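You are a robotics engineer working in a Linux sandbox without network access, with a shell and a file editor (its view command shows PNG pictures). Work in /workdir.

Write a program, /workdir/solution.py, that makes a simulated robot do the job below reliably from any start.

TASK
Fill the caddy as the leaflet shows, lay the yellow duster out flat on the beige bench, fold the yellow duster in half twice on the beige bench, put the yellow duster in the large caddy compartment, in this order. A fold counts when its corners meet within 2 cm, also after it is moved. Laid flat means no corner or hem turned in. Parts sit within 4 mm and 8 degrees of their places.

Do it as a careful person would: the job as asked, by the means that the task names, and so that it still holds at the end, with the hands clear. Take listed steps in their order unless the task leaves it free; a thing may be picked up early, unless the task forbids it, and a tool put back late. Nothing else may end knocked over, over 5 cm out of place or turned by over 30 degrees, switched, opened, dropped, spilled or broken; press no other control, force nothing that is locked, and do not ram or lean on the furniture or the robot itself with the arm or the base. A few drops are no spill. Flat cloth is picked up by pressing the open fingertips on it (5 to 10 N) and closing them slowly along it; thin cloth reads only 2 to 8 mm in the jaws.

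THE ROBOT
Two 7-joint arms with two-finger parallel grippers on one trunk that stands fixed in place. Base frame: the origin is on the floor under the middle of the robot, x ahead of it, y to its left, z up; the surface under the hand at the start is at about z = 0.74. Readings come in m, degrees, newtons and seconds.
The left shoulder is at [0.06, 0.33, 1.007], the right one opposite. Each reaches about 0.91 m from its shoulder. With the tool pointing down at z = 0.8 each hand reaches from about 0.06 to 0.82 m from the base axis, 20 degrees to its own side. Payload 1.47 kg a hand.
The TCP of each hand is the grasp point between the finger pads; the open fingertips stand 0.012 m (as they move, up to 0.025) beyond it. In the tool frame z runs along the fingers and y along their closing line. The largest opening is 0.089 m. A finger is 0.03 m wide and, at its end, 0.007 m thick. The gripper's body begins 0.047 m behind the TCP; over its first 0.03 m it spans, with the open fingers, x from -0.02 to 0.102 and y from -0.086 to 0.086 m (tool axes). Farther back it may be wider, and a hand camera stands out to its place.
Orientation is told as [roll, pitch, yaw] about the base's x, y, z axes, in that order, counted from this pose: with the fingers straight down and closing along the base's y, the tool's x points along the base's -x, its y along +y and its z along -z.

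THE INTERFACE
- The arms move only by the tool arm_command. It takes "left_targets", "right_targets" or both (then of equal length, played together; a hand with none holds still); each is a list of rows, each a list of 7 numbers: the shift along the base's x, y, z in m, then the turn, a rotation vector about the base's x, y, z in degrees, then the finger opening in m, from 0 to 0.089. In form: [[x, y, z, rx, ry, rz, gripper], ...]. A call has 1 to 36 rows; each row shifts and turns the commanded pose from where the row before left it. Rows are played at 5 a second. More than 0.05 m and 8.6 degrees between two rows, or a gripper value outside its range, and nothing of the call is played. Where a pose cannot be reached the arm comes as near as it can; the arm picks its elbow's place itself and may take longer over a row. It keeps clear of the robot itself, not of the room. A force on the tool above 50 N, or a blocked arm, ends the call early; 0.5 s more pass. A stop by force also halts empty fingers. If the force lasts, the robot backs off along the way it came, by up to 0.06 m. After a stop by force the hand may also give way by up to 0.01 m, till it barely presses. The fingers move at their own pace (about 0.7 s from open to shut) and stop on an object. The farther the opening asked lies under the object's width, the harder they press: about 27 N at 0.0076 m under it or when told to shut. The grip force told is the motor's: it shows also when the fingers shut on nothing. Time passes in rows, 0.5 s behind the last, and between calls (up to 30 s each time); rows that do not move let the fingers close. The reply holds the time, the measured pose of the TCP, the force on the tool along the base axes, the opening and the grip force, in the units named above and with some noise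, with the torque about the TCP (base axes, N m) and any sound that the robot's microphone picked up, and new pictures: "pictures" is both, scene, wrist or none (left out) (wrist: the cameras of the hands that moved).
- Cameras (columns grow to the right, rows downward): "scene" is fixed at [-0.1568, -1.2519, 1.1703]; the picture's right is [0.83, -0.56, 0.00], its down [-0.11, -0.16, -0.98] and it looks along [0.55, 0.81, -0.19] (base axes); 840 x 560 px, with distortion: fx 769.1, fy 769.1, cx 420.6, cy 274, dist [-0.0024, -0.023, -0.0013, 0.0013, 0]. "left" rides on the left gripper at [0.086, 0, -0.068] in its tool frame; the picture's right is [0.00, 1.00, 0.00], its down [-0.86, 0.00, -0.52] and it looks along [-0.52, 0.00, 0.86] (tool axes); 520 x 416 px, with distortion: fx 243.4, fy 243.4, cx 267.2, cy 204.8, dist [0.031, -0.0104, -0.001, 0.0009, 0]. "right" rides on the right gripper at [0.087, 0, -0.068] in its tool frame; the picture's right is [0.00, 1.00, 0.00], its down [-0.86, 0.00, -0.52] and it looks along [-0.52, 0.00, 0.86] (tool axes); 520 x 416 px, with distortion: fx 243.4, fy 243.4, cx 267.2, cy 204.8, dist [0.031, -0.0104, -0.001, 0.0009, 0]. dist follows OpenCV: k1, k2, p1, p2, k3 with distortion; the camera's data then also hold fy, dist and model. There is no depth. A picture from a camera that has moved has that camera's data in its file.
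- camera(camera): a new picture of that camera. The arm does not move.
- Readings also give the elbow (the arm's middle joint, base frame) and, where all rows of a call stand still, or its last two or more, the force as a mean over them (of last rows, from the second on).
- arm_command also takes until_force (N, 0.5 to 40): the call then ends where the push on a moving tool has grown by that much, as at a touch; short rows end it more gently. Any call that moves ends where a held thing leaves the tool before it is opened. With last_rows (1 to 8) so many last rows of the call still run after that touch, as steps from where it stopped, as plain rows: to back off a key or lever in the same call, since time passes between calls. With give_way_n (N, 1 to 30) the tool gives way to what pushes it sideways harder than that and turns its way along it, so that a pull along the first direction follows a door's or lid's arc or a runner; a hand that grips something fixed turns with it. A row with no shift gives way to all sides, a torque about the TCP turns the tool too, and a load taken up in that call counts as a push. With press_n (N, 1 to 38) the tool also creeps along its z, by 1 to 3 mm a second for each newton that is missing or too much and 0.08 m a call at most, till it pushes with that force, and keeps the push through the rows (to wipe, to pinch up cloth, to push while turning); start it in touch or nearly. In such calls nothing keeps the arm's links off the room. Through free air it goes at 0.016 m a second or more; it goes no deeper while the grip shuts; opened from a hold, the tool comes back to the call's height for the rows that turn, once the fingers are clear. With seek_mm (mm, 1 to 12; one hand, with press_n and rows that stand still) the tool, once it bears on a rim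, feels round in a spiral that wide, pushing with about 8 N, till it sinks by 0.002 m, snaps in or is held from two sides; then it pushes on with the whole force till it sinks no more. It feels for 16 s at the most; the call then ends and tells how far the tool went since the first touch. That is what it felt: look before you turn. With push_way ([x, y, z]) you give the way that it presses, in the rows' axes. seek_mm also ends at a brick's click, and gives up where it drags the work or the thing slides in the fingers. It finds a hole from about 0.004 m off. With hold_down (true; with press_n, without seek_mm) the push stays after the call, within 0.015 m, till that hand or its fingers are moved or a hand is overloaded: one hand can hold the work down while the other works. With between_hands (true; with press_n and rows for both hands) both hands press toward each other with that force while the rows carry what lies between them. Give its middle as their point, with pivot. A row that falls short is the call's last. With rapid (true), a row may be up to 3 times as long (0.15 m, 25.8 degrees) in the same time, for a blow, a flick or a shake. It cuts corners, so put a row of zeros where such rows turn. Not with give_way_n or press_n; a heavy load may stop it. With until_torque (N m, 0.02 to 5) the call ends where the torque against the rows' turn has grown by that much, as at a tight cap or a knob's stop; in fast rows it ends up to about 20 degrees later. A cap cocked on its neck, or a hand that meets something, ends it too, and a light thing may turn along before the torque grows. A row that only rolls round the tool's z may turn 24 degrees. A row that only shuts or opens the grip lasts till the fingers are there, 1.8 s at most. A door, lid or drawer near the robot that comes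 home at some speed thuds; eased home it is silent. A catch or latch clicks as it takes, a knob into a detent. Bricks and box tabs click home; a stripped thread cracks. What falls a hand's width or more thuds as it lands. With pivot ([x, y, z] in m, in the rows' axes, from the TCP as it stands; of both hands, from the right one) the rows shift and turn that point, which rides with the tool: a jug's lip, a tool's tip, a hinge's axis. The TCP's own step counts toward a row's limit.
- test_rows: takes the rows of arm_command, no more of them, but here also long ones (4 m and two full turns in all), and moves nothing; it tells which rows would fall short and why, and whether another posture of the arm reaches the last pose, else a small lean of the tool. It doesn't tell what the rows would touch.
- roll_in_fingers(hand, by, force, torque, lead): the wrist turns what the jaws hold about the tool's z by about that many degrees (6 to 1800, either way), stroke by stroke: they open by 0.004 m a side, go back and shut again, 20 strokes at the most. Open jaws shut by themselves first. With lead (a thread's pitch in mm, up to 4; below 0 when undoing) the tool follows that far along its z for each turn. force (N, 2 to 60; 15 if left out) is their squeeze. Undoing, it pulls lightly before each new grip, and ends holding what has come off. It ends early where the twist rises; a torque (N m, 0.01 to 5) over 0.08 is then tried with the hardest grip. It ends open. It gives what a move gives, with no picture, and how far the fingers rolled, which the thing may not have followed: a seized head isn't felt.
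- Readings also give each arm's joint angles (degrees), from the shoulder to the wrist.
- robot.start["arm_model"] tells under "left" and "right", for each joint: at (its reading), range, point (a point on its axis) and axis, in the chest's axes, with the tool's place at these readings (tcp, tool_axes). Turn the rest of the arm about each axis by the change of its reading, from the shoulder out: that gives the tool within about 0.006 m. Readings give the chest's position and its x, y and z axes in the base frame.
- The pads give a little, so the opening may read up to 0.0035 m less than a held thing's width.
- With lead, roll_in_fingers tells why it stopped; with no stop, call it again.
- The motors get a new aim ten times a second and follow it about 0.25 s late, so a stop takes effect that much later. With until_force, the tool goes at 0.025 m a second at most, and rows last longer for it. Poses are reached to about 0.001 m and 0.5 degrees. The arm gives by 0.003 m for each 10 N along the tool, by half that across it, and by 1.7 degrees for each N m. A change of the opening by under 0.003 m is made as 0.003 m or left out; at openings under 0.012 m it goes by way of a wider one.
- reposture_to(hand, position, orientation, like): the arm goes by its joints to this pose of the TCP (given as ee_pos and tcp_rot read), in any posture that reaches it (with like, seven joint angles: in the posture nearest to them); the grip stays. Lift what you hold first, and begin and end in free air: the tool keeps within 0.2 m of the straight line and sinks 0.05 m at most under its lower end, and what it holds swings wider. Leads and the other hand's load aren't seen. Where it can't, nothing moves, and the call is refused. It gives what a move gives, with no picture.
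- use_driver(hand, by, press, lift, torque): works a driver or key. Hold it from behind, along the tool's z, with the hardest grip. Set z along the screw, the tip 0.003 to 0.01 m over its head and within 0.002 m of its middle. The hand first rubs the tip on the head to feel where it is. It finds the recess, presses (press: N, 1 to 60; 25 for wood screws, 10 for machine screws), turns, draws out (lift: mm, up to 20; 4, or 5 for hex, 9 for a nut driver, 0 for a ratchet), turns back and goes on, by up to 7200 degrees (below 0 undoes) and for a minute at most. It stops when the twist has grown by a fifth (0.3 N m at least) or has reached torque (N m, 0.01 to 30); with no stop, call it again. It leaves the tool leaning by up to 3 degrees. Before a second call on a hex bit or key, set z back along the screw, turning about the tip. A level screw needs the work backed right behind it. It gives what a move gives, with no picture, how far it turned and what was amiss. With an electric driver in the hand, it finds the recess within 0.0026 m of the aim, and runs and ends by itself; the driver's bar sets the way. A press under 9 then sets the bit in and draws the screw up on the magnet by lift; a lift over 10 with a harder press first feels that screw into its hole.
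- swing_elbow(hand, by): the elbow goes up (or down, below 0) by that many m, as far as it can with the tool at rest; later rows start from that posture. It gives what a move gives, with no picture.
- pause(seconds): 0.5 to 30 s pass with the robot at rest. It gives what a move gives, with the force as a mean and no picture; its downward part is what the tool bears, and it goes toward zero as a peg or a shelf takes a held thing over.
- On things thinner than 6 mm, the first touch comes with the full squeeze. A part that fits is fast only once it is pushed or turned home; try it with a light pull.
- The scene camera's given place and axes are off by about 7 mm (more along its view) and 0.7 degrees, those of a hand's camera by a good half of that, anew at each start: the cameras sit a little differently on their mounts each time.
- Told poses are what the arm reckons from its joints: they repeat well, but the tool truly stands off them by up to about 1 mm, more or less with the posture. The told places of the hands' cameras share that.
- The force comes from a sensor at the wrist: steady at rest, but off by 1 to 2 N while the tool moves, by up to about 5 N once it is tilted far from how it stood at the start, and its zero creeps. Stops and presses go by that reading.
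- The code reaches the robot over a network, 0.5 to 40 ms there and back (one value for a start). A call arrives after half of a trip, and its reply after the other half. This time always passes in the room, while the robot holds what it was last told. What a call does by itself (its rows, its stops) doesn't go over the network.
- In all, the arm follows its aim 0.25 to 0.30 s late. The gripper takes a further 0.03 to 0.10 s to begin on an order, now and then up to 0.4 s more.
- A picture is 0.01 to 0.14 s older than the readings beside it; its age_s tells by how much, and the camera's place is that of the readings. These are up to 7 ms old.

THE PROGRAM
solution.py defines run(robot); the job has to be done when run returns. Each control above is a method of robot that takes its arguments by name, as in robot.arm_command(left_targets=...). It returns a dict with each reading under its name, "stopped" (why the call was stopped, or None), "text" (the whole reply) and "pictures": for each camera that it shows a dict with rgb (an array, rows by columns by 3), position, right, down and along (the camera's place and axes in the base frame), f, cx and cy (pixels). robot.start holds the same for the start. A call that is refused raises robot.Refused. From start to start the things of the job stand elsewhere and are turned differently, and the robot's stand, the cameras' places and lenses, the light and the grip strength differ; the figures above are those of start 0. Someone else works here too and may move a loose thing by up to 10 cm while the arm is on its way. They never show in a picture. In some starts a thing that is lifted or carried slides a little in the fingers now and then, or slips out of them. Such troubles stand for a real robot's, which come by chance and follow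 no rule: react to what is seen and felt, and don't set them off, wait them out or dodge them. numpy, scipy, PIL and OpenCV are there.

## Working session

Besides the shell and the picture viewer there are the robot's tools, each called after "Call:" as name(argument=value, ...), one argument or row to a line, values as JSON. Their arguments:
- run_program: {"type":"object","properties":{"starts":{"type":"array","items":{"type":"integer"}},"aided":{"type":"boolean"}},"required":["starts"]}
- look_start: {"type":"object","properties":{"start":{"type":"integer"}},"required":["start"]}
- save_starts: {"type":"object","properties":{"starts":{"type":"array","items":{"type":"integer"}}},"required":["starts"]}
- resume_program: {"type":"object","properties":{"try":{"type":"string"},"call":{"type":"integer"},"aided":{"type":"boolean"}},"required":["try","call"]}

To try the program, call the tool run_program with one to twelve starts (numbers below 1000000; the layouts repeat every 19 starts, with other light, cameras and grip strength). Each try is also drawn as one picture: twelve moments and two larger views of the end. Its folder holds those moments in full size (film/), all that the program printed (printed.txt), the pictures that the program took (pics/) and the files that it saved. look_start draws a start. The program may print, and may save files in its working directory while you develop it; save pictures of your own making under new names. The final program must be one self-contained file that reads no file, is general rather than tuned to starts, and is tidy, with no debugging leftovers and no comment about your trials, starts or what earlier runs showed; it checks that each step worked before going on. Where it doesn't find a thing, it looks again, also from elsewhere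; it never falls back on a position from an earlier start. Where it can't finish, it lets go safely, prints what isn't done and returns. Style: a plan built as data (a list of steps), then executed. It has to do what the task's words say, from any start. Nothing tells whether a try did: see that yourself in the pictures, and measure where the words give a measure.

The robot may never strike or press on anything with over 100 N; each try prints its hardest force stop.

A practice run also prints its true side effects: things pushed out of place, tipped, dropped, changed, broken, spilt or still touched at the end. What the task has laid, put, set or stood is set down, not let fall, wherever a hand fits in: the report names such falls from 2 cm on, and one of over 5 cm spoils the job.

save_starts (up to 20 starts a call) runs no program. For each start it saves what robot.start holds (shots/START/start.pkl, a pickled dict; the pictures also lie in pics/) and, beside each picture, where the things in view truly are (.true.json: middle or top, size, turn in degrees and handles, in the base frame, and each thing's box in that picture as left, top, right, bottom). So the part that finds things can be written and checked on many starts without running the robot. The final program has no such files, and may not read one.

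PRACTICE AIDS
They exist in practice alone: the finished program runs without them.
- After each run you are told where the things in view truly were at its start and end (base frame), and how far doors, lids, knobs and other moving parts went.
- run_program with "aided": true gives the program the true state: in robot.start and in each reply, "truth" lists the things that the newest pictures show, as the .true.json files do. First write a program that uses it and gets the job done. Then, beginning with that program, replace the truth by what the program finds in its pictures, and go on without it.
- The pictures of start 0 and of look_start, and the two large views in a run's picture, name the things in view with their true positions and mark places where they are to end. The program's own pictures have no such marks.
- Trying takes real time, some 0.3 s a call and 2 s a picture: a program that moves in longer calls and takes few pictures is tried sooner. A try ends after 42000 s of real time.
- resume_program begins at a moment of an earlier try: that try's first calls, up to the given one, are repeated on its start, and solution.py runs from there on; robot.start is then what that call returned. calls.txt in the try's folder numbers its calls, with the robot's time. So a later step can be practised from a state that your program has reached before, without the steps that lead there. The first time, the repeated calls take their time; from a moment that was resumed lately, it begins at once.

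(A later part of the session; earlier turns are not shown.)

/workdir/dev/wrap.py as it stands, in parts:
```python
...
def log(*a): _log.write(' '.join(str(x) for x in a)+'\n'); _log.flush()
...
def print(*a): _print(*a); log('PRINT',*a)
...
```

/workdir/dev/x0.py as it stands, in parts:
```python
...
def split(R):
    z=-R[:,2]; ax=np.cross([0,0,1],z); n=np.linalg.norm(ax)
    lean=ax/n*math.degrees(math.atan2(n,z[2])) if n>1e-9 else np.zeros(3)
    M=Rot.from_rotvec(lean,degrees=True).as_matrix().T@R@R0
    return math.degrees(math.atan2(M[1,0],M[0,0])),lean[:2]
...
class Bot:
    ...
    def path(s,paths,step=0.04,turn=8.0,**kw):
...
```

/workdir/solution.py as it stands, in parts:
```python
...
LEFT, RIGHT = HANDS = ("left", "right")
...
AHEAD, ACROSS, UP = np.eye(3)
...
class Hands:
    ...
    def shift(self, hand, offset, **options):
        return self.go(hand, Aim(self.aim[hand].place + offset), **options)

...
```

```bash
cd /workdir && cat src/60_caddy.py
```

```text
# ---------------------------------------------------------------- filling the caddy

SLOT_SIDEWAYS = (0.0008, -0.0008, 0.0016, -0.0016, 0.0025, -0.0025)
SLOT_LENGTHWISE = (0.0022, -0.0022, 0.0045, -0.0045, 0.0)
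MEETING = Aim(vec(0.42, 0.02, 1.01), tool(-90, -45))


class Packer:
    """Moves the kit's parts with the left hand."""

    def __init__(self, hands, scene):
        self.hands = hands
        self.scene = scene
        self.shunned, self.doubted, self.drags = None, None, 0

    def fit(self, part):
        """Brings the part to its place in the caddy and checks it there."""
        scene, corrections = self.scene, 0
        for _ in range(24):
            missing, lie = self.missing_before(part), scene.fallen.get(part)
            try:
                if not lie and part not in scene.where:
                    scene.hunt(part)
                elif missing and not (lie and scene.in_caddy(lie.middle)):
                    self.fit(missing[0])
                elif lie:
                    self.rescue(part)
                elif not self.placed(part):
                    self.move(part)
                elif self.sits_right(part, corrections):
                    return
                else:
                    corrections += 1
                    (self.correct if part in LOOSE and corrections % 4 else self.move)(part)
            except Lost as lost:
                print(f"Looking again: {lost}.")
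                scene.forget(part)
        raise Trouble(f"the {part.name} is not in its place")

    def review(self):
        """Checks that the loose parts are still in their places, and puts right what is not."""
        self.hands.rise(LEFT)
        self.hands.grip([LEFT], OPEN)
        views = self.views_of(CLEANER)
        for part in [part for part in LOOSE if not (self.measure(part, views) and self.within(part, 0.003, 7))]:
            self.fit(part)

    def within(self, part, distance, angle):
        miss = self.scene.home(part).sees(self.scene.where[part])
        return norm(miss.centre) < distance and abs(wrap(miss.yaw, 180 if part in DIVIDERS else 360)) < angle

    def placed(self, part):
        return part in self.scene.where and self.within(part, 0.015, 25)

    def missing_before(self, part):
        return [earlier for earlier in KIT[:KIT.index(part)] if not self.placed(earlier)]

    def views_of(self, part):
        """Pictures of a part's place in the caddy from three sides, by which the caddy is found anew."""
        target = at(self.scene.home(part).centre, BENCH + 0.06)
        out = self.hands.arm[LEFT].outward(target)
        views = self.scene.close_ups(target, (60 - out, 180, 300 - out))
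        self.scene.find_caddy(views)
        return views

    def measure(self, part, views):
        """Measures how the part stands at about its last known place; tells whether it does."""
        scene = self.scene
        if not scene.follow(part, views, 8):
            return False
        pose = scene.where[part]
        if part.shape.round:
            yaw, strength = label_yaw(part.shape, scene.uncovered(views, pose.centre, part), pose)
            log('label',round(strength,2))  #DEV
            pose.yaw = yaw if strength > 0.2 else pose.yaw
        log('SITS',part.name,scene.home(part).sees(pose),'true',terr(part,tpose('caddy').then(part.home)))  #DEV
        return True

    def sits_right(self, part, corrections):
        if not self.measure(part, self.views_of(part)):
            raise Lost(f"the {part.name} does not stand where it was put")
        ease = 1.5 if part in DIVIDERS else min(1 + 0.25 * corrections, 1.5)
        return self.within(part, 0.0022 * ease, 4.5 * ease)

    def choose(self, part):
        scene = self.scene
        return choose_grip(self.hands, part, scene.where[part], part.turned_to(scene.home(part)), scene.obstacles(part))

    def move(self, part):
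        """Takes a standing part and puts it in its place. One that cannot be taken so is treated as fallen."""
        hands, scene = self.hands, self.scene
        views = scene.read_label(part) if part.shape.round else []
        choice = self.choose(part)
        if choice is None:
            pose = scene.where.pop(part)
            scene.fallen[part] = Lie(pose.world(part.shape.middle), pose.axes, part.shape.middle)
            return
        grip, goal, lift = choice
        log('PLAN',part.name,scene.where[part],goal,lift,grip.point,yaw_and_lean(grip.axes))  #DEV
        self.take(part, grip, lift, views)
        tin(hands,part,grip,'lifted')  #DEV
        hands.travel(LEFT, *grip.on(goal, lift))
        self.put(part, grip, scene.caddy.sees(goal), lift)

    def take(self, part, grip, lift, views):
        """Takes a standing part, after looks on the way down; where they were wrong before, it goes by the search."""
        hands, scene = self.hands, self.scene
        planned = scene.where[part]
        found_again = self.doubted and norm(self.doubted.centre - planned.centre) < 0.003
        hands.come_down_to(LEFT, *grip.on(planned, 0.12))
        for up in (0.12, 0.05):
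            hands.go(LEFT, Aim(*grip.on(scene.where[part], up)), Aim())
            view = hands.look(LEFT)
            if not scene.follow(part, [view]) or norm(scene.where[part].centre - planned.centre) > 0.008:
                self.doubted = scene.where[part] = planned
                if not found_again:
                    raise Lost(f"the {part.name} is not where it was")
        if views:
            scene.follow(part, [view, *views])
        pose = scene.where[part]
        hands.grip([LEFT], grip.jaws.approach, 4)
        if part in DIVIDERS and room_for(grip, pose, scene.caddy.world(CADDY.body)) < 0.003:
            self.lower(grip, pose, [(0.023, 0.002)], 3.0)
            for opening in (0.024, 0.034, grip.jaws.approach):
                hands.grip([LEFT], opening)
        self.close_on(part, grip, pose)
        self.lift_off(part, grip, pose, lift)

    def close_on(self, part, grip, pose):
        if self.lower(grip, pose, [(0.0, 0.004)], 3.0) > 0.004:
            raise Lost(f"the fingers do not get down round the {part.name}")
        self.hands.grip([LEFT], grip.jaws.shut, 4)
        tin(self.hands,part,grip,'gripped')  #DEV

    def lift_off(self, part, grip, pose, lift):
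        """Lifts the part, unless it is so heavy that it must be taking something else along."""
        hands, start = self.hands, self.hands.aim[LEFT].place
        self.scene.forget(part)
        unloaded = min(hands.force(LEFT)[2], 0.0)
        hands.shift(LEFT, UP * 0.03, step=0.01)
        log('LOAD',part.name,round(unloaded-hands.force(LEFT)[2],1),hands.force(LEFT)[2])  #DEV
        if unloaded - hands.force(LEFT)[2] > (5.0 if part.shape.round else 2.0):
            hands.go(LEFT, Aim(start), step=0.005)
            hands.grip([LEFT], grip.jaws.approach)
            raise Lost(f"the {part.name} is stuck")
        hands.go(LEFT, Aim(*grip.on(pose, lift)))
        self.check_hold(part, grip)

    def check_hold(self, part, grip, hand=LEFT):
        if self.hands.holds(hand) and self.hands.width(hand) > grip.jaws.width + 0.008:
            self.hands.let_go(hand)
        if not self.hands.holds(hand):
            log('LOST',part.name,self.hands.place(hand),self.hands.width(hand),self.hands.squeeze(hand))  #DEV
            raise Lost(f"the {part.name} is not in the hand")

    def lower(self, grip, pose, stages, force):
        """Lowers the tool through the stages (height, step a row) until it touches; tells its height over the pose."""
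        place, axes = grip.on(pose)
        heights = [self.hands.aim[LEFT].place[2] - place[2]]
        self.hands.go(LEFT, Aim(place + UP * heights[0], axes))
        for height, step in stages:
            heights += list(np.linspace(heights[-1], height, max(math.ceil((heights[-1] - height) / step), 0) + 1)[1:])
        self.hands.go(LEFT, *[Aim(place + UP * height) for height in heights], until_force=force)
        return self.hands.place(LEFT)[2] - place[2]

    def slot_in(self, part, grip, inside):
        """Feels for the slot: first lengthwise past the caddy's rim, then sideways between the ribs."""
        hands, goal = self.hands, self.scene.caddy.then(inside)
        ribs = 0.043 if part is LONG else 0.021
        if part is not LONG:
            off_wall = self.scene.caddy.then(replace(inside, y=inside.y + 0.002))
            self.lower(grip, off_wall, [(0.04, 0.003), (0.034, 0.005)], 2.0)
        sideways, lengthwise, offset = list(SLOT_SIDEWAYS), list(SLOT_LENGTHWISE), Pose(0, 0, 0)
        while True:
            height = self.lower(grip, goal.then(offset), [(ribs + 0.007, 0.002), (ribs - 0.004, 0.0008)], 2.0)
            if not hands.reading["stopped"]:
                height = self.lower(grip, goal.then(offset), [(0.01, 0.003), (-0.005, 0.0015)], 4.0)
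            log('DOWN',part.name,offset,round(height,4),hands.reading['left_torque'])  #DEV
            self.check_hold(part, grip)
            if height < ribs - 0.004:
                return True
            hands.shift(LEFT, UP * (0.007 if height > 0.041 else 0.004))
            if height > max(ribs + 0.0025, 0.041) and lengthwise:
                offset.y = lengthwise.pop(0)
            elif sideways:
                offset.x = sideways.pop(0)
            else:
                return False

    def sight_caddy(self, part, grip, inside, lift):
        """Finds the caddy anew from above the part's place, with the part in the hand."""
        hands = self.hands
        hands.go(LEFT, Aim(*grip.on(self.scene.caddy.then(inside), lift)), Aim())
        held = grip.holding(part.shape.body, hands.place(LEFT), hands.axes(LEFT))
        return self.scene.find_caddy([hands.look(LEFT).without([held])])

    def sink(self, part, grip, inside):
        """Lowers the part into its place; tells whether it got down there."""
        goal = self.scene.caddy.then(inside)
        self.hands.go(LEFT, Aim(*grip.on(goal, 0.09)), Aim(*grip.on(goal, 0.068)))
        self.check_hold(part, grip)
        if part in DIVIDERS:
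            return self.slot_in(part, grip, inside)
        return self.lower(grip, goal, [(0.016, 0.005), (-0.005, 0.0015)], 2.0) < 0.035

    def put(self, part, grip, inside, lift):
        self.check_hold(part, grip)
        seen = any(self.sight_caddy(part, grip, inside, height) for height in (min(lift, 0.1), 0.15))
        if seen and self.sink(part, grip, inside):
            self.release(part, grip, self.scene.caddy.then(inside))
        else:
            tin(self.hands,part,grip,'blocked')  #DEV
            self.lift_off(part, grip, self.scene.caddy.then(inside), 0.12)
            self.set_aside(part, grip)

    def release(self, part, grip, goal):
        hands = self.hands
        tin(hands,part,grip,'down')  #DEV
        self.check_hold(part, grip)
        hands.grip([LEFT], grip.jaws.width + (0.005 if part is PAD else 0.01))
        hands.shift(LEFT, UP * 0.04, step=0.02)
        hands.go(LEFT, Aim(*grip.on(goal, 0.12), OPEN))
        self.scene.where[part] = goal

    def correct(self, part):
        """Shifts a loose part that stands nearly right, without lifting it out."""
        choice = self.choose(part)
        if choice is None:
            return
        (grip, goal, _), start = choice, self.scene.where[part]
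        self.hands.come_down_to(LEFT, *grip.on(start, 0.06))
        self.hands.grip([LEFT], grip.jaws.approach, 4)
        self.close_on(part, grip, start)
        self.hands.go(LEFT, Aim(*grip.on(start, 0.005)), Aim(*grip.on(goal, 0.005)), step=0.003, spin=4.0)
        self.lower(grip, goal, [(-0.005, 0.001)], 2.0)
        self.release(part, grip, goal)

    def rescue(self, part):
        """Brings a fallen part a move nearer to standing on a free spot."""
        lie, plans = self.scene.fallen[part], Rescue(self.hands, self.scene, part, self.shunned)
        move, self.shunned = plans.first_move(lie), None
        if move is None:
            return self.make_room(part, lie, plans)
        grip, goal, lift = move
        self.shunned = grip.jaws
        log('RESCUE',part.name,grip.jaws,grip.point,yaw_and_lean(grip.on(lie)[1]),goal and (goal.middle,yaw_and_lean(grip.on(goal)[1])),lift)  #DEV
        if not self.reach_for(grip, lie, 0.007 * (grip.jaws is EDGES)):
            raise Lost(f"the fingers do not get down round the {part.name}")
        if self.hands.reading["stopped"]:
            growth = tip_length(grip.jaws.width) - tip_length(grip.jaws.approach)
            self.hands.shift(LEFT, (0.001 - growth) * self.hands.axes(LEFT)[:, 2])
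        self.hands.grip([LEFT], grip.jaws.shut, 4)
        tin(self.hands,part,grip,'gripped')  #DEV
        stance, upright = stance_of(part.shape, lie, 25)
        if stance == 0 and part in DIVIDERS:
            lie = replace(lie.shifted(UP * 0.002), axes=upright)
            self.hands.go(LEFT, Aim(*grip.on(lie)), step=0.003, spin=3.0)
        self.lift_off(part, grip, lie, lift or 0.09)
        self.shunned = None
        tin(self.hands,part,grip,'lifted')  #DEV
        if goal is None:
            return self.put_from_edges(part, grip)
        self.hands.travel(LEFT, *grip.on(goal, lift))
        self.set_down(part, grip, goal)

    def make_room(self, part, lie, plans):
        """Draws a part to where it has more room, or takes out a divider that hems it in."""
        scene, drag = self.scene, plans.freeing_drag(lie)
        hemmed_in = part in DIVIDERS and scene.in_caddy(lie.middle) and scene.caddy.local(lie.middle)[1] < LONG.home.y
        for neighbour in filter(self.placed, DIVIDERS[::-1]) if hemmed_in and not drag else ():
            choice = self.choose(neighbour)
            if choice:
                log('CLEAR',neighbour.name)  #DEV
                self.take(neighbour, choice[0], choice[2], [])
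                return self.set_aside(neighbour, choice[0])
        drag, self.drags = drag or plans.roomiest_drag(lie), self.drags + 1
        if drag is None or self.drags > 8:
            raise Trouble(f"the {part.name} lies where it cannot be taken")
        self.drag(part, lie, *drag)

    def reach_for(self, grip, lie, beyond):
        """Goes to the grip along the tool's axis, and so much beyond, or to a touch; tells whether it got near."""
        hands, (place, axes) = self.hands, grip.on(lie)
        hands.rise(LEFT)
        hands.grip([LEFT], grip.jaws.approach, 4)
        hands.come_down_to(LEFT, place - 0.05 * axes[:, 2], axes)
        ways = np.concatenate([np.arange(-0.046, -0.015, 0.004), np.linspace(-0.015, beyond, 20)])
        hands.go(LEFT, *[Aim(place + way * axes[:, 2]) for way in ways], until_force=2.5)
        short = (place - hands.place(LEFT)) @ axes[:, 2]
        log('REACH',round(short,4),hands.reading['stopped'])  #DEV
        if short > 0.009:
            hands.go(LEFT, Aim(place - 0.05 * axes[:, 2]), step=0.01)
        return short <= 0.009

    def drag(self, part, lie, touch, shift):
        """Draws a part along with the shut fingertips. Where a divider sticks, its edges are not to be tried."""
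        hands = self.hands
        log('DRAG',part.name,shift,yaw_and_lean(touch.on(lie)[1]))  #DEV
        if self.reach_for(touch, lie, 0.022):
            hands.shift(LEFT, shift, step=0.004, press_n=2.0, push_way=[0, 0, -1])
            hands.shift(LEFT, UP * 0.04, step=0.01)
        hands.rise(LEFT)
        hands.grip([LEFT], OPEN)
        self.scene.study(part, lie.middle + shift)
        if part in self.scene.fallen and norm(self.scene.fallen[part].middle - lie.middle) < 0.004:
            self.shunned = EDGES

    def put_from_edges(self, part, edges):
        """Brings a divider that is held by its edges to its place, or sets it aside if its turn has not come."""
        home = self.scene.home(part)
        choice = choose_grip(self.hands, part, home, [home], self.scene.obstacles(part),
                             lambda grip: overhangs(part.shape, grip)[1] > 0.057)
        if choice is None:
            raise Trouble(f"the place of the {part.name} cannot be reached")
        faces, _, lift = choice
        self.hand_over(part, edges, faces)
        if self.missing_before(part):
            return self.set_aside(part, faces)
        self.hands.come_down_to(LEFT, *faces.on(home, lift))
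        self.put(part, faces, part.home, lift)

    def hand_over(self, part, edges, faces):
        """The right hand takes a divider by its end and turns it cut corners down, and the left changes its grip."""
        hands, shape, (toward, _, deeper) = self.hands, part.shape, MEETING.axes.T
        near_end, far_end = (MEETING.place + way * shape.body[:, 1].max() * toward for way in (1, -1))
        hold, flat = far_end - (tip_length(FACES.width) - 0.018) * toward, turn(toward * -90) @ tool(90, -45)
        hands.come_down_to(LEFT, *edges.on(Lie(MEETING.place, MEETING.axes @ np.round(edges.axes).T, shape.middle)))
        self.check_hold(part, edges)
        try:
            hands.grip([RIGHT], 0.04)
            hands.come_down_to(RIGHT, hold - 0.06 * toward, flat)
            hands.go(RIGHT, Aim(hold), step=0.004, until_force=3.0)
            hands.grip([RIGHT], 0.0, 4)
            self.check_hold(part, faces, RIGHT)
            hands.grip([LEFT], EDGES.approach + 0.006)
            hands.shift(LEFT, -0.05 * hands.axes(LEFT)[:, 2], step=0.015)
            hands.go(LEFT, Aim(near_end - 0.05 * toward - 0.07 * deeper, MEETING.axes), Aim())
            beyond, side = read_end(hands.look(LEFT), near_end, MEETING.axes)
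            upright = MEETING.axes @ tool(yaw_and_lean(faces.axes)[0]).T
            place, axes = faces.on(Lie(MEETING.place + beyond * toward, upright, shape.middle))
            hands.move({RIGHT: [Aim(hold, turn(toward * 90 * side) @ flat)],
                        LEFT: [Aim(place - 0.05 * axes[:, 2], axes, 0.03)]})
            hands.go(LEFT, Aim(place), step=0.004, until_force=3.0)
            hands.grip([LEFT], 0.0, 4)
            if hands.holds(LEFT):
                hands.grip([RIGHT], 0.03)
            hands.shift(RIGHT, -0.07 * toward, step=0.015)
        finally:
            hands.let_go(RIGHT)
            hands.park(RIGHT)
        self.check_hold(part, faces)
        tin(hands,part,faces,'handed')  #DEV

    def set_aside(self, part, grip):
        """Stands the part in the hand on a free spot, to be taken anew from there."""
        goal = Rescue(self.hands, self.scene, part).stand_for(grip)
        log('ASIDE',part.name,goal.middle,yaw_and_lean(grip.on(goal)[1]))  #DEV
        self.hands.come_down_to(LEFT, *grip.on(goal, 0.09))
        self.set_down(part, grip, goal)

    def set_down(self, part, grip, goal):
        """Sets the part down on a free spot. A divider first settles on its edge between the loosened fingers."""
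        hands = self.hands
        self.check_hold(part, grip)
        self.lower(grip, goal, [(0.03, 0.005), (-0.015, 0.0015)], 2.0)
        tin(hands,part,grip,'down')  #DEV
        self.check_hold(part, grip)
        for opening in (0.007, 0.0, 0.007) if part in DIVIDERS else ():
            hands.grip([LEFT], opening)
        hands.grip([LEFT], grip.jaws.approach, 4)
        hands.shift(LEFT, -0.05 * hands.axes(LEFT)[:, 2], step=0.01)
        hands.rise(LEFT)
        hands.grip([LEFT], OPEN)
        self.scene.study(part, goal.middle)
```

```bash
cd /workdir && ls runs | tail -8 && grep -nE "^(DOWN|INHAND|SITS|PRINT|PLAN|DROP|caddy|follow)" runs/074_*159*/log.txt | cut -c1-170 | head -70
```

```text
072_start161
073_start161
074_start155
074_start156
074_start159
074_start160
074_start161
074_start162
5:caddy 1 1.0
12:caddy 3 0.28
25:caddy 7 0.87
27:PLAN long divider (492.6,361.3,0.00) (649.8,366.3,-89.04) 0.09 [0.     0.025  0.7915] (-90.00000000000001, array([ 0., -0.,  0.]))
32:follow long divider 1 1.0 (493.1,359.3,0.19) (0.9,0.7,-0.19)
35:follow long divider 1 1.0 (493.3,359.0,0.13) (0.7,1.0,-0.13)
41:INHAND long divider gripped [1.1 0.3 0.2] yaw 0 tilt 0 w 0.0029 23.5 
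46:INHAND long divider lifted [ 1.1  0.4 -0.3] yaw 0 tilt 0 w 0.0029 23.4 
50:caddy 1 0.84
54:DOWN long divider (0.0,0.0,0.00) 0.041 [0.0, -0.15, 0.02]
60:DOWN long divider (0.8,0.0,0.00) 0.0337 [0.03, 0.03, -0.05]
62:INHAND long divider down [ 0.8 -1.2  4.8] yaw 0 tilt 4 w 0.0032 24.0 BIG
76:caddy 3 0.95
77:follow long divider 3 0.36 (643.2,364.9,-88.79) (-1.0,4.8,-0.21)
78:PRINT Looking again: the long divider does not stand where it was put.
98:caddy 6 0.86
99:follow sponge 6 0.87 (423.9,468.7,17.82) (1.2,-0.1,-0.82)
100:follow cream cleaner 6 0.73 (428.8,311.4,-0.00) (0.2,0.6,40.00)
101:follow glass spray 6 0.72 (388.6,131.5,-0.00) (-0.6,-0.5,-153.00)
118:caddy 11 0.84
121:follow long divider 11 0.22 (645.0,363.4,91.72) (2.5,-3.1,179.28)
130:INHAND long divider gripped [ 3.6 -1.3  1.8] yaw 180 tilt 5 w 0.0032 24.1 BIG
136:INHAND long divider lifted [ 4.2 -0.9  2.4] yaw 180 tilt 0 w 0.0029 24.0 BIG
141:INHAND long divider down [ 3.4 -0.4  2.3] yaw -180 tilt 0 w 0.0029 24.0 BIG
164:caddy 5 0.23
167:follow long divider 5 1.0 (507.6,145.4,68.06,z-3) (-0.2,-0.5,179.94)
168:PLAN long divider (507.6,145.4,68.06,z-3) (647.3,365.6,91.04) 0.09 [0.     0.     0.7855] (89.99999999999999, array([ 0., -0.,  0.]))
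173:follow long divider 1 1.0 (507.6,145.8,68.10,z-3) (-0.6,-0.6,179.90)
176:follow long divider 1 1.0 (507.8,145.5,68.09,z-3) (-0.4,-0.4,179.91)
182:INHAND long divider gripped [ 1.1 -0.9  0.5] yaw -179 tilt 0 w 0.0029 23.2 
187:INHAND long divider lifted [ 0.7 -0.1  0.5] yaw -180 tilt 0 w 0.0029 23.5 
191:caddy 1 0.99
195:DOWN long divider (0.0,0.0,0.00) 0.043 [0.05, -0.16, 0.0]
199:DOWN long divider (0.8,0.0,0.00) 0.0429 [-0.01, -0.24, 0.02]
205:DOWN long divider (-0.8,0.0,0.00) 0.0015 [0.03, -0.1, 0.0]
207:INHAND long divider down [ 0.4 -1.3  0.5] yaw 180 tilt 0 w 0.0029 23.8 
221:caddy 3 0.95
222:follow long divider 3 0.99 (646.6,366.7,91.65) (0.3,-0.4,179.35)
223:SITS long divider (0.1,-0.2,0.29) true (-0.0,-0.2,-180.00)
229:follow far short divider 1 1.0 (528.9,294.2,0.14) (0.1,-0.2,-0.14)
232:follow far short divider 1 0.86 (529.4,294.3,0.14) (-0.4,-0.3,-0.14)
243:INHAND far short divider gripped [ 0.3 -0.4  0.8] yaw 1 tilt 0 w 0.0029 23.8 
252:DROP far short divider 0.49 [([-116, 16, 25], -90.0, 1), ([32, -96, 5], -8.0, 90)]
272:caddy 6 0.89
273:follow sponge 6 0.85 (423.9,468.7,17.83) (1.1,-0.1,-0.83)
274:follow cream cleaner 6 0.69 (428.5,311.0,-0.00) (0.5,1.0,40.00)
275:follow glass spray 6 0.73 (388.4,131.5,-0.00) (-0.4,-0.5,-153.00)
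292:caddy 11 0.85
300:follow long divider 1 1.0 (652.6,367.3,92.51) (-0.4,-1.4,179.49)
303:follow long divider 1 0.99 (653.4,367.0,92.55) (-0.0,-0.6,179.45)
309:INHAND long divider gripped [ 0.6 -0.9 -1.6] yaw 180 tilt 0 w 0.0029 23.6 
320:INHAND long divider down [ 0.  -1.3 -1.6] yaw -180 tilt 0 w 0.0029 24.0 
343:caddy 5 0.74
371:caddy 5 0.82
399:caddy 5 0.83
427:caddy 5 0.83
455:caddy 5 0.84
483:caddy 5 0.84
511:caddy 5 0.82
539:caddy 5 0.84
567:caddy 5 0.8
```

```bash
cd /workdir && sed -n 46,78p runs/074_start159/log.txt | cut -c1-260; sed -n 192,208p runs/074_start159/log.txt | cut -c1-260; cat src/50_scene.py
```

```text
INHAND long divider lifted [ 1.1  0.4 -0.3] yaw 0 tilt 0 w 0.0029 23.4 
  #37 46s/44 travel<fit l:[0.675 0.3661 0.8817] [ -0.2  0. -178.9] F[-0.1 0.1 -0.7] T[-0.02 -0.02 0. ] w0.0029 j[-3, 33, 0, 86, 0, 61, -2]
  #38 47s/45 sight_caddy<put<fit l:[0.6746 0.3665 0.8817] [ -0.2  0. -178.8] F[ 0.3 0.1 -0.6] T[0.  0.04 0. ] w0.0029 j[-3, 33, 0, 86, 0, 61, -2]
  #39 camera left sight_caddy<put<fit
caddy 1 0.84
  #40 48s/47 sink<put<fit l:[0.6725 0.3659 0.8601] [ -0.2  0. -178.8] F[-0.2 0.1 -0.8] T[-0.02 -0.05 -0.01] w0.0029 j[-3, 34, 0, 88, 0, 58, -2]
  #41 49s/48 lower<slot_in<sink l:[0.6724 0.366 0.86 ] [ -0.2  0. -178.8] F[ 0.  0. -0.6] T[ 0.  -0.01 0. ] w0.0029 j[-3, 34, 0, 88, 0, 58, -2]
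  #42 54s/54 lower<slot_in<sink l:[0.6727 0.3671 0.8325] [  0.3  0. -178.7] F[-0.8 0.3 0.7] T[ 0.  -0.15 0.02] w0.0029 j[-4, 36, 0, 90, 0, 55, -2] stopped in row 25 (left hand): the force on the tool changed by as much as was asked; the commanded pose now lies
DOWN long divider (0.0,0.0,0.00) 0.041 [0.0, -0.15, 0.02]
  #43 55s/56 slot_in<sink<put l:[0.6728 0.3672 0.8396] [  0.3  -0.1 -178.8] F[-0.3 -0.1 -0.8] T[ 0.03 -0.06 0.01] w0.0029 j[-4, 35, 0, 89, 0, 56, -2]
  #44 56s/57 lower<slot_in<sink l:[0.6721 0.366 0.8395] [  0.2  -0.1 -179. ] F[-0.1 1.2 -0.6] T[ 0.04 -0.06 -0.13] w0.0032 j[-4, 35, 0, 90, 0, 56, -2]
  #45 59s/61 lower<slot_in<sink l:[0.6725 0.3653 0.8299] [  0.2  -0.1 -179. ] F[-0.3 -0.1 -0.3] T[ 0.01 -0.04 -0.08] w0.0032 j[-4, 36, 0, 90, 0, 54, -2]
  #46 60s/62 lower<slot_in<sink l:[0.6725 0.3653 0.8299] [  0.2  -0.1 -179. ] F[ 0. -0.2 -0.5] T[-0.01 -0.03 -0.08] w0.0032 j[-4, 36, 0, 90, 0, 54, -2]
  #47 61s/65 lower<slot_in<sink l:[0.6724 0.3653 0.8252] [  0.2  -0.3 -179. ] F[ 0.6 -0.2 -2.4] T[ 0.03 0.03 -0.05] w0.0032 j[-4, 36, 0, 90, 0, 54, -2] stopped in row 5 (left hand): the force on the tool changed by as much as was asked; the commanded pose now 
DOWN long divider (0.8,0.0,0.00) 0.0337 [0.03, 0.03, -0.05]
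  #48 camera left tin<release<put
INHAND long divider down [ 0.8 -1.2  4.8] yaw 0 tilt 4 w 0.0032 24.0 BIG
  #49 62s/66 grip<release<put l:[0.672 0.365 0.826] [ -0.1  0.3 -179. ] F[-0.1 0.1 -0.6] T[-0.01 -0.01 0. ] w0.0128 j[-3, 36, 0, 90, 0, 53, -2]
  #50 64s/67 release<put<fit l:[0.672 0.3653 0.8657] [ -0.1  0.3 -179. ] F[ 0.  0.2 -0.4] T[-0.03 -0.01 0. ] w0.0128 j[-3, 33, 0, 88, 0, 58, -2]
  #51 65s/68 release<put<fit l:[0.6722 0.3659 0.9117] [ -0.3  0. -179. ] F[-0.1 0.3 -0.7] T[-0.03 -0.01 0.01] w0.0887 j[-3, 30, 0, 84, 0, 65, -2]
  #52 66s/69 rise<look_from<look_at l:[0.6719 0.3661 0.9492] [ -0.3  0. -179. ] F[-0.2 0.4 -1.2] T[-0.05 -0.03 -0.01] w0.0887 j[-3, 29, 0, 80, 0, 70, -2]
  #53 69s/71 travel<look_from<look_at l:[0.6045 0.2914 0.9784] [-0.3 0. 60. ] F[-0.1 0. -0.6] T[-0.02 -0.03 -0.01] w0.0887 j[1, 14, 3, 98, -1, 68, -116]
  #54 70s/71 wait<look_from<look_at l:[0.6045 0.2915 0.978 ] [-0.2 0. 60.1] F[ 0.  0.1 -0.4] T[-0.02 0.  0. ] w0.0887 j[1, 14, 3, 98, -1, 68, -115]
  #55 camera left look_from<look_at<close_ups
  #56 73s/73 travel<look_from<look_at l:[0.7333 0.3715 0.9782] [  0.2  -0.1 -176.5] F[-0.6 0. -0.1] T[-0.01 -0.09 0. ] w0.0887 j[-3, 48, -1, 44, 1, 88, 0]
  #57 74s/74 wait<look_from<look_at l:[0.7333 0.3715 0.9779] [  0.2  -0.1 -176.5] F[ 0. -0.1 -0.3] T[ 0.02 -0.01 -0.01] w0.0887 j[-3, 48, -1, 44, 1, 88, 0]
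  #58 camera left look_from<look_at<close_ups
  #59 77s/76 travel<look_from<look_at l:[0.604 0.4403 0.9776] [ 0.  -0.2 -59.9] F[-0.7 -0.1 -0.5] T[ 0.02 -0.11 -0.01] w0.0887 j[-10, 16, -2, 95, 1, 69, 108]
  #60 77s/77 wait<look_from<look_at l:[0.6043 0.4402 0.9776] [ 0.  -0.2 -60. ] F[-0.2 0.2 -0.4] T[-0.02 -0.03 0.01] w0.0887 j[-10, 16, -2, 95, 1, 69, 108]
  #61 camera left look_from<look_at<close_ups
caddy 3 0.95
follow long divider 3 0.36 (643.2,364.9,-88.79) (-1.0,4.8,-0.21)
PRINT Looking again: the long divider does not stand where it was put.
  #149 220s/215 sink<put<fit l:[0.6464 0.367 0.8534] [ -0.1  -0.1 -178.4] F[-0.3 0. -0.7] T[ 0.01 -0.04 0.01] w0.0029 j[-3, 29, 0, 97, 0, 54, -2]
  #150 220s/216 lower<slot_in<sink l:[0.6466 0.3669 0.8538] [  0.   0. -178.4] F[-0.6 0.2 -0.6] T[ 0.  -0.09 0.01] w0.0029 j[-3, 29, 0, 97, 0, 54, -2]
  #151 226s/221 lower<slot_in<sink l:[0.6472 0.3663 0.8285] [ -0.1  0.3 -178.5] F[-0.9 -0.2 -0.2] T[ 0.05 -0.16 0. ] w0.0029 j[-3, 31, 0, 98, 0, 50, -2] stopped in row 22 (left hand): the force on the tool changed by as much as was asked; the commanded pose no
DOWN long divider (0.0,0.0,0.00) 0.043 [0.05, -0.16, 0.0]
  #152 226s/222 slot_in<sink<put l:[0.6468 0.3663 0.8358] [ -0.1  0.3 -178.5] F[-0.8 0.2 -0.8] T[-0.01 -0.13 0.01] w0.0029 j[-3, 30, 0, 98, 0, 52, -2]
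  #153 227s/223 lower<slot_in<sink l:[0.6468 0.3669 0.8352] [  0.1  0. -178.7] F[-0.8 0.1 -0.6] T[ 0.  -0.12 0.01] w0.0029 j[-3, 31, 0, 97, 0, 52, -3]
  #154 230s/226 lower<slot_in<sink l:[0.6464 0.3672 0.8284] [  0.1  0.3 -178.7] F[-0.8 -0.3 0.9] T[-0.01 -0.24 0.02] w0.0029 j[-3, 31, 0, 98, 0, 51, -3] stopped in row 14 (left hand): the force on the tool changed by as much as was asked; the commanded pose no
DOWN long divider (0.8,0.0,0.00) 0.0429 [-0.01, -0.24, 0.02]
  #155 231s/227 slot_in<sink<put l:[0.6462 0.3673 0.8351] [  0.   0. -178.7] F[-0.6 -0.1 -0.3] T[ 0.03 -0.09 0.02] w0.0029 j[-3, 31, 0, 98, 0, 52, -3]
  #156 232s/228 lower<slot_in<sink l:[0.6469 0.366 0.8356] [  0.   0.1 -178.7] F[-0.7 0.2 -0.7] T[-0.03 -0.12 0.01] w0.0029 j[-3, 31, 0, 98, 0, 52, -2]
  #157 236s/232 lower<slot_in<sink l:[0.6462 0.3659 0.8241] [  0.1  0. -178.8] F[-0.5 -0.6 -0.7] T[-0.01 -0.1 -0.05] w0.0029 j[-3, 32, 0, 98, 0, 50, -3]
  #158 236s/233 lower<slot_in<sink l:[0.6474 0.366 0.8241] [  0.   0.1 -178.7] F[-0.6 0.3 -0.2] T[-0.04 -0.08 -0.01] w0.0029 j[-3, 32, 0, 98, 0, 50, -2]
  #159 241s/239 lower<slot_in<sink l:[0.6466 0.3657 0.787 ] [  0.   0. -178.7] F[-0.7 0. -0.3] T[ 0.03 -0.1  0. ] w0.0029 j[-3, 35, 0, 99, 0, 46, -2] stopped in row 20 (left hand): the force on the tool changed by as much as was asked; the commanded pose now l
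DOWN long divider (-0.8,0.0,0.00) 0.0015 [0.03, -0.1, 0.0]
  #160 camera left tin<release<put
INHAND long divider down [ 0.4 -1.3  0.5] yaw 180 tilt 0 w 0.0029 23.8 
  #161 242s/241 grip<release<put l:[0.6467 0.3657 0.787 ] [  0.   0. -178.7] F[-0.4 0. -0.3] T[ 0.02 -0.07 0.01] w0.0128 j[-3, 35, 0, 99, 0, 46, -2]


# ---------------------------------------------------------------- keeping track of the kit

class Scene:
    """Where the caddy, the rack and the parts stand or lie, as last seen by the left hand's camera."""

    def __init__(self, hands):
        self.hands = hands
        self.caddy = self.rack = None
        self.where, self.fallen = {}, {}
        self.cloth = np.zeros((0, 3))

    @property
    def edge(self):
        """The x of the bench's near edge."""
        return self.rack.x - RACK_FROM_EDGE

    def edge_gap(self, points):
        """How far the points lie within the bench's near edge and left end."""
        return np.minimum(points[:, 0] - self.edge, self.rack.y + RACK_FROM_END - points[:, 1])

    def bench(self, step):
        """Points on the bench between its near edge and the leaflet."""
        return self.rack.world(grid((0.065, RACK_FROM_END - 0.48), (0.195, 0.48), step, BENCH))

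    def in_caddy(self, points):
        return np.all(abs(self.caddy.local(points)[..., :2]) < CADDY_HALF, -1)

    def ground(self, point):
        """The point on the bench or on the caddy's floor under the given one."""
        return at(point, CADDY_FLOOR if self.in_caddy(point) else BENCH)

    def home(self, part):
        return self.caddy.then(part.home)

    def forget(self, part):
        self.where.pop(part, None)
        self.fallen.pop(part, None)

    def bodies(self, skip):
        return [pose.world(part.shape.body) for part, pose in {**self.where, **self.fallen}.items() if part is not skip]

    def obstacles(self, skip=None):
        return np.concatenate([self.rack.world(LEAFLET), self.rack.world(RACK_BODY), self.caddy.world(CADDY.body),
                               *self.bodies(skip)])

    def free_spots(self, obstacles):
        """The roomiest places on the bench and in the large compartment that are well within reach."""
        spots, chosen = self.bench(0.01).reshape(-1, 3), []
        room = np.minimum(cKDTree(obstacles[:, :2]).query(spots[:, :2])[0], self.edge_gap(spots) + 0.01)
        reach = np.linalg.norm((spots - SHOULDER[LEFT])[:, :2], axis=1)
        merit = np.minimum(room, 0.09) - 0.2 * np.maximum(abs(reach - 0.45) - 0.1, 0) - 0.02 * reach
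        merit[(room < 0.04) | self.in_caddy(spots) & (self.caddy.local(spots)[:, 1] < 0)] = -1
        while len(chosen) < 6 and merit.max() > -1:
            chosen.append(self.ground(spots[merit.argmax()]))
            merit[np.linalg.norm(spots - chosen[-1], axis=1) < 0.07] = -1
        return chosen

    def note_cloth(self, views):
        """Notes where the duster may be: all of the bench beside the caddy that looks yellow or is not seen."""
        points = self.bench(0.012).reshape(-1, 3)
        yellow, count = level_map(views, lambda view: yellowness(view, points), points)
        points = points[((yellow > 0.45) | (count == 0)) & (self.rack.local(points)[:, 1] < -0.17)]
        self.cloth = np.concatenate([points + UP * height for height in (0.005, 0.02, 0.035)])

    def uncovered(self, views, spot=None, skip=None):
        """The views without the loose parts that stand nearer to the camera than the spot."""
        return [view.without([pose.world(part.shape.body) for part, pose in {**self.where, **self.fallen}.items()
                              if part in LOOSE and part is not skip and
                              (spot is None or norm((pose.centre - view.eye)[:2]) < norm((spot - view.eye)[:2]))])
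                for view in views]

    def find_caddy(self, views, slack=None):
        views = self.uncovered(views)
        pose, support = fit_outline(CADDY, views, self.caddy, 14 if slack else 5, slack) if self.caddy else (None, 0)
        if support < 0.6:
            pose = search(CADDY, views, (0.6, 0.35), (0.3, 0.45))
            pose, support = fit_outline(CADDY, views, pose, 14, slack) if pose else (None, 0)
        log('caddy',len(views),round(support,2))  #DEV
        if support < (0.6 if self.caddy else 0.2):
            return False
        self.where.update({part: pose.then(self.caddy.sees(its_pose))
                           for part, its_pose in self.where.items() if self.in_caddy(its_pose.centre)})
        self.caddy = pose
        return True

    def find_rack(self, views):
        self.rack = search_rack(views, (self.caddy.x - 0.16, self.caddy.y), (0.2, 0.3))
        if self.rack:
            self.hands.wall = self.rack.y + 0.28
            self.where.update((part, self.rack.then(place)) for part, place in zip(DIVIDERS, RACK_PLACES))
        return self.rack is not None

    def confirm(self, part, views, guesses, reach):
        """Notes the part's refined pose if it is seen standing at about one of the guesses."""
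        fits = [fit_outline(part.shape, self.uncovered(views, pose.centre, part), pose, reach) for pose in guesses]
        pose, support = max(fits, key=lambda fit: fit[1])
        log('follow',part.name,len(views),round(support,2),pose,terr(part,pose))  #DEV
        if support > part.shape.least_support:
            self.where[part] = pose
        return support > part.shape.least_support

    def follow(self, part, views, reach=5):
        """Refines the part's pose if it is seen standing at about its last known place."""
        return self.confirm(part, views, [self.where[part]], reach)

    def find(self, part, views):
        """Searches the bench for a loose part that stands."""
        if part is not PAD and PAD in self.where:
            views = [view.without([self.where[PAD].world(SPONGE.body)]) for view in views]
        pose = search(part.shape, views, (self.rack.x + 0.03, self.rack.y - 0.12), (0.2, 0.42))
        if pose is None:
            return False
        pose.lift = self.ground(pose.centre)[2] - BENCH
        pose, support = fit_outline(part.shape, views, pose, 5)
        if support > 0.4:
            self.where[part] = white_side_back(views, pose) if part is PAD else pose
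        return support > 0.4

    def locate(self, part, views, region):
        """How the part lies in the region, whichever way up; or None."""
        views = [view.without([self.rack.world(LEAFLET), *self.bodies(part)]) for view in views]
        return Locator(part.shape, views, self.caddy, self.bench(0.015).reshape(-1, 3)).find(region)

    def study(self, part, near, views=()):
        """Looks closely at a part near a point, and notes how it stands or lies; tells whether it is there."""
        self.forget(part)
        shape, views = part.shape, [*self.close_ups(near, (180, 100, 260, 30, 330)), *views]
        self.find_caddy(views)
        lie = self.locate(part, views, grid(near, (0.08, 0.08), 0.004, BENCH))
        if lie is None:
            return False
        log('STUDY',part.name,tlie(part,lie))  #DEV
        heights = (self.ground(lie.middle)[2], RACK_TOP, *[CADDY_FLOOR] * (part in DIVIDERS))
        guesses = [replace(standing(shape, lie), lift=height - shape.foot) for height in heights]
        if stance_of(shape, lie, 7 if shape.round else 20)[0] == 0 and self.confirm(part, views, guesses, 8):
            return True
        stance, axes = stance_of(shape, lie, 7)
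        rests = [resting(shape, axes, at(lie.middle, height)) for height in heights if stance is not None]
        self.fallen[part] = next((rest for rest in rests if abs(rest.middle[2] - lie.middle[2]) < 0.006), lie)
        return True

    def close_ups(self, target, wrists):
        """Pictures of the target from several sides, each given by its angle to the arm's outward direction."""
        out = self.hands.arm[LEFT].outward(target)
        views = [self.hands.look_at(LEFT, target, out + wrist, 35, 0.3) for wrist in wrists]
        return [view for view in views if view]

    def look_around(self):
        """Yields pictures of the caddy and the rack from all sides that the arm can get to."""
        for x, y, z, wrist, pitch in ((-0.05, -0.22, 1.1, 80, 10), (-0.22, -0.15, 1.15, 60, 10),
                                      (0.03, 0, 1.05, 170, 10), (-0.18, 0, 1.2, 170, 31),
                                      (-0.05, 0.12, 1.08, 250, 10), (-0.22, 0.15, 1.15, 300, 10)):
            eye = at(self.caddy.centre + vec(x, y, 0), z)
            eye[1] = min(eye[1], self.hands.wall - 0.05)
            axes = tool(self.hands.arm[LEFT].outward(eye) + wrist, pitch)
            if self.hands.posture(LEFT, eye - axes @ CAMERA_IN_TOOL, axes) is not None:
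                yield self.hands.look_from(LEFT, eye - axes @ CAMERA_IN_TOOL, axes)

    def survey(self):
        """Finds the caddy, the rack and the parts, and learns from the caddy how the camera sits on the hand."""
        views = []
        for x, y in ((0.46, 0.33), (0.5, 0.1), (0.56, 0.3)):
            views.append(self.hands.look_from(LEFT, vec(x, y, 1.15), tool(180, CAMERA_TILT)))
            if self.find_caddy(views):
                break
        else:
            raise Trouble("the caddy was not found")
        for view in self.look_around():
            views.append(view)
            if len(views) >= 3 and not self.rack:
                self.find_caddy(views, slack=(0.004, 0.4))
                self.find_rack(views)
        self.find_caddy(views, slack=(0.003, 0.3))
        views = [view.blank([]) for view in views]
        if not self.find_rack(views):
            raise Trouble("the rack with the dividers was not found")
        log('MOUNT',self.hands.mount[LEFT].tolist(),self.caddy,self.rack)  #DEV
        self.note_cloth(views)
        for part in [part for part in LOOSE if not self.find(part, views)]:
            self.hunt(part)

    def hunt(self, wanted):
        """Looks for a part from all sides, then farther off; other loose parts that have moved are found too."""
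        self.hands.rise(LEFT)
        self.hands.grip([LEFT], OPEN)
        views = list(self.look_around())
        if not self.find_caddy(views):
            raise Trouble("the caddy does not stand where it can be seen")
        self.note_cloth(views)
        moved = [part for part in LOOSE if part in self.where and not self.follow(part, views)]
        for part in moved:
            self.forget(part)
        for part in dict.fromkeys([wanted, *moved]):
            for x, y in ((0, 0), (0, -0.42), (-0.04, 0.15)):
                if y:
                    views += self.close_ups(self.rack.world((x, y, BENCH)), (180, 90, 300))
                lie = self.locate(part, views, self.bench(0.006))
                if lie and self.study(part, lie.middle, views):
                    break
            else:
                raise Trouble(f"the {part.name} was not found")

    def read_label(self, part):
        """Walks round a bottle until an edge of its label shows well; gives the pictures taken."""
        views, out = [], self.hands.arm[LEFT].outward(self.where[part].centre)
        for wrist in (180, 90, 270, 30, 330, 135, 225):
            view = self.hands.look_at(LEFT, at(self.where[part].centre, BENCH + 0.07), out + wrist, 40, 0.3)
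            if view and self.follow(part, [view], 8):
                views.append(view)
                self.follow(part, views)
                pose = self.where[part]
                pose.yaw, strength = label_yaw(part.shape, self.uncovered(views, pose.centre, part), pose)
                if strength > 0.5 and len(views) > 1:
                    break
        if len(views) < 2:
            raise Lost(f"the {part.name} is not where it was")
        return views
```

```bash
cd /workdir && python - <<'E'
import glob,re,collections
hs=collections.Counter()
for f in sorted(glob.glob('runs/0[4-7]*/log.txt')):
    L=open(f).read().split('\n')
    for i,l in enumerate(L):
        m=re.match(r'DOWN (\w+) .*?\) (-?[\d.]+)',l)
        if m:
            h=float(m[2]); ribs=0.043 if m[1]=='long' else 0.021
            if h<ribs-0.004:
                hs[(m[1]=='long',round(h*250)*4)]+=1
                if h>0.006:
                    nxt=[x[:110] for x in L[i+1:i+30] if x.startswith(('SITS','PRINT','INHAND'))][:2]
                    print(f[5:18],m[1],h,nxt)
print(sorted(hs.items()))
E
```

```text
074_start156/ near 0.0163 ['INHAND near short divider down [-0.9 -0.4  7.3] yaw 0 tilt 7 w 0.0029 24.8 BIG', 'SITS near short divider (2.0,9.1,2.52) true (0.0,2.0,0.00)']
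074_start159/ long 0.0337 ['INHAND long divider down [ 0.8 -1.2  4.8] yaw 0 tilt 4 w 0.0032 24.0 BIG', 'PRINT Looking again: the long divider does not stand where it was put.']
[((False, 0), 6), ((False, 4), 1), ((False, 16), 1), ((True, 0), 4), ((True, 4), 3), ((True, 32), 1)]
```

```bash
cd /workdir && cp -r src src_ctx12 && python - <<'E'
import sys; sys.path.insert(0,'tools'); from sub import sub
sub('60_caddy.py',("""            if height < ribs - 0.004:
                return True
            hands.shift(LEFT, UP * (0.007 if height > 0.041 else 0.004))
""","""            if height < 0.012:
                return True
            hands.shift(LEFT, UP * max(ribs + 0.004 - height, 0.007 if height > 0.041 else 0.004))
"""))
E
cat > tools/final.sh <<'E'
#!/bin/bash
cd /workdir; cat src/*.py | grep -v '#DEV' > solution.py; python -m py_compile solution.py && rm -rf __pycache__; wc -l solution.py
E
chmod +x tools/final.sh; tools/final.sh
```

```text
2397 solution.py
```

Call:
run_program(
  starts=[200,201],
)

```text
start 200: the program ran to its end; ended at 2129 s after 1119 calls; force stops 0; side effects: none; picture: runs/075_start200/film.png
truly, at the start (base frame, m): caddy middle [0.712, 0.426, 0.765], turned -92.0 degrees; long divider middle [0.544, 0.41, 0.765], turned -90.0 degrees; short divider middle [0.579, 0.476, 0.765], turned -90.0 degrees; short divider middle [0.579, 0.344, 0.765], turned -90.0 degrees; glass spray bottle middle [0.473, 0.32, 0.816], turned 35.0 degrees; cream cleaner bottle middle [0.522, 0.608, 0.811], turned 111.0 degrees; pink sponge middle [0.476, 0.415, 0.77], turned -88.0 degrees; yellow duster middle [0.682, -0.03, 0.755], its own corners [[0.761, 0.038, 0.741], [0.803, -0.065, 0.741], [0.58, -0.041, 0.741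], [0.642, 0.094, 0.741]], 40% lying open; beige bench top [0.73, -0.28, 0.74], turned -90.0 degrees; large caddy compartment top [0.714, 0.48, 0.743], turned -92.0 degrees
truly, at the end (base frame, m): caddy middle [0.711, 0.426, 0.765], turned -93.0 degrees; long divider middle [0.709, 0.38, 0.766], turned 177.0 degrees; short divider middle [0.672, 0.326, 0.766], turned -93.0 degrees; short divider middle [0.74, 0.324, 0.766], turned -92.0 degrees; glass spray bottle middle [0.775, 0.324, 0.82], turned -98.0 degrees; cream cleaner bottle middle [0.706, 0.327, 0.815], turned -93.0 degrees; pink sponge middle [0.639, 0.329, 0.774], turned -93.0 degrees; yellow duster middle [0.716, 0.49, 0.753], its own corners [[0.782, 0.568, 0.754], [0.758, 0.537, 0.745], [0.785, 0.561, 0.745], [0.79, 0.56, 0.748]], 26% lying open; beige bench top [0.73, -0.28, 0.74], turned -90.0 degrees; large caddy compartment top [0.714, 0.48, 0.743], turned -93.0 degrees
Could not put the duster in the large compartment: the duster's corners do not meet.
Could not put the duster in the large compartment: the duster is not in the large compartment.
The job is done.

start 201: the program ran to its end; ended at 145 s after 91 calls; force stops 0; side effects: none; picture: runs/075_start201/film.png
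truly, at the start (base frame, m): caddy middle [0.62, 0.41, 0.765], turned -90.0 degrees; long divider middle [0.444, 0.41, 0.765], turned -90.0 degrees; short divider middle [0.479, 0.476, 0.765], turned -90.0 degrees; short divider middle [0.479, 0.344, 0.765], turned -90.0 degrees; glass spray bottle middle [0.387, 0.31, 0.816], turned -43.0 degrees; cream cleaner bottle middle [0.448, 0.591, 0.811], turned 69.0 degrees; pink sponge middle [0.396, 0.421, 0.77], turned -100.0 degrees; yellow duster middle [0.525, -0.057, 0.757], its own corners [[0.58, 0.012, 0.742], [0.641, -0.052, 0.743], [0.409, -0.121, 0.741], [0.492, 0.028, 0.752]], 37% lying open; beige bench top [0.63, -0.28, 0.74], turned -90.0 degrees; large caddy compartment top [0.62, 0.464, 0.743], turned -90.0 degrees
truly, at the end (base frame, m): caddy middle [0.62, 0.41, 0.765], turned -90.0 degrees; long divider middle [0.444, 0.41, 0.765], turned -90.0 degrees; short divider middle [0.479, 0.476, 0.765], turned -90.0 degrees; short divider middle [0.479, 0.344, 0.765], turned -90.0 degrees; glass spray bottle middle [0.387, 0.31, 0.816], turned -43.0 degrees; cream cleaner bottle middle [0.448, 0.591, 0.811], turned 69.0 degrees; pink sponge middle [0.396, 0.421, 0.77], turned -100.0 degrees; yellow duster middle [0.525, -0.057, 0.757], its own corners [[0.58, 0.012, 0.742], [0.641, -0.052, 0.743], [0.409, -0.121, 0.741], [0.492, 0.028, 0.752]], 37% lying open; beige bench top [0.63, -0.28, 0.74], turned -90.0 degrees; large caddy compartment top [0.62, 0.464, 0.743], turned -90.0 degrees
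Could not find the kit: the glass spray was not found.
Not done: find the kit; put the long divider in its place; put the far short divider in its place; put the near short divider in its place; put the sponge in its place; put the cream cleaner in its place; put the glass spray in its place; check the filled caddy; lay the duster out flat; fold the duster in half; fold the duster in half again; put the duster in the large compartment; check the caddy once more.
```

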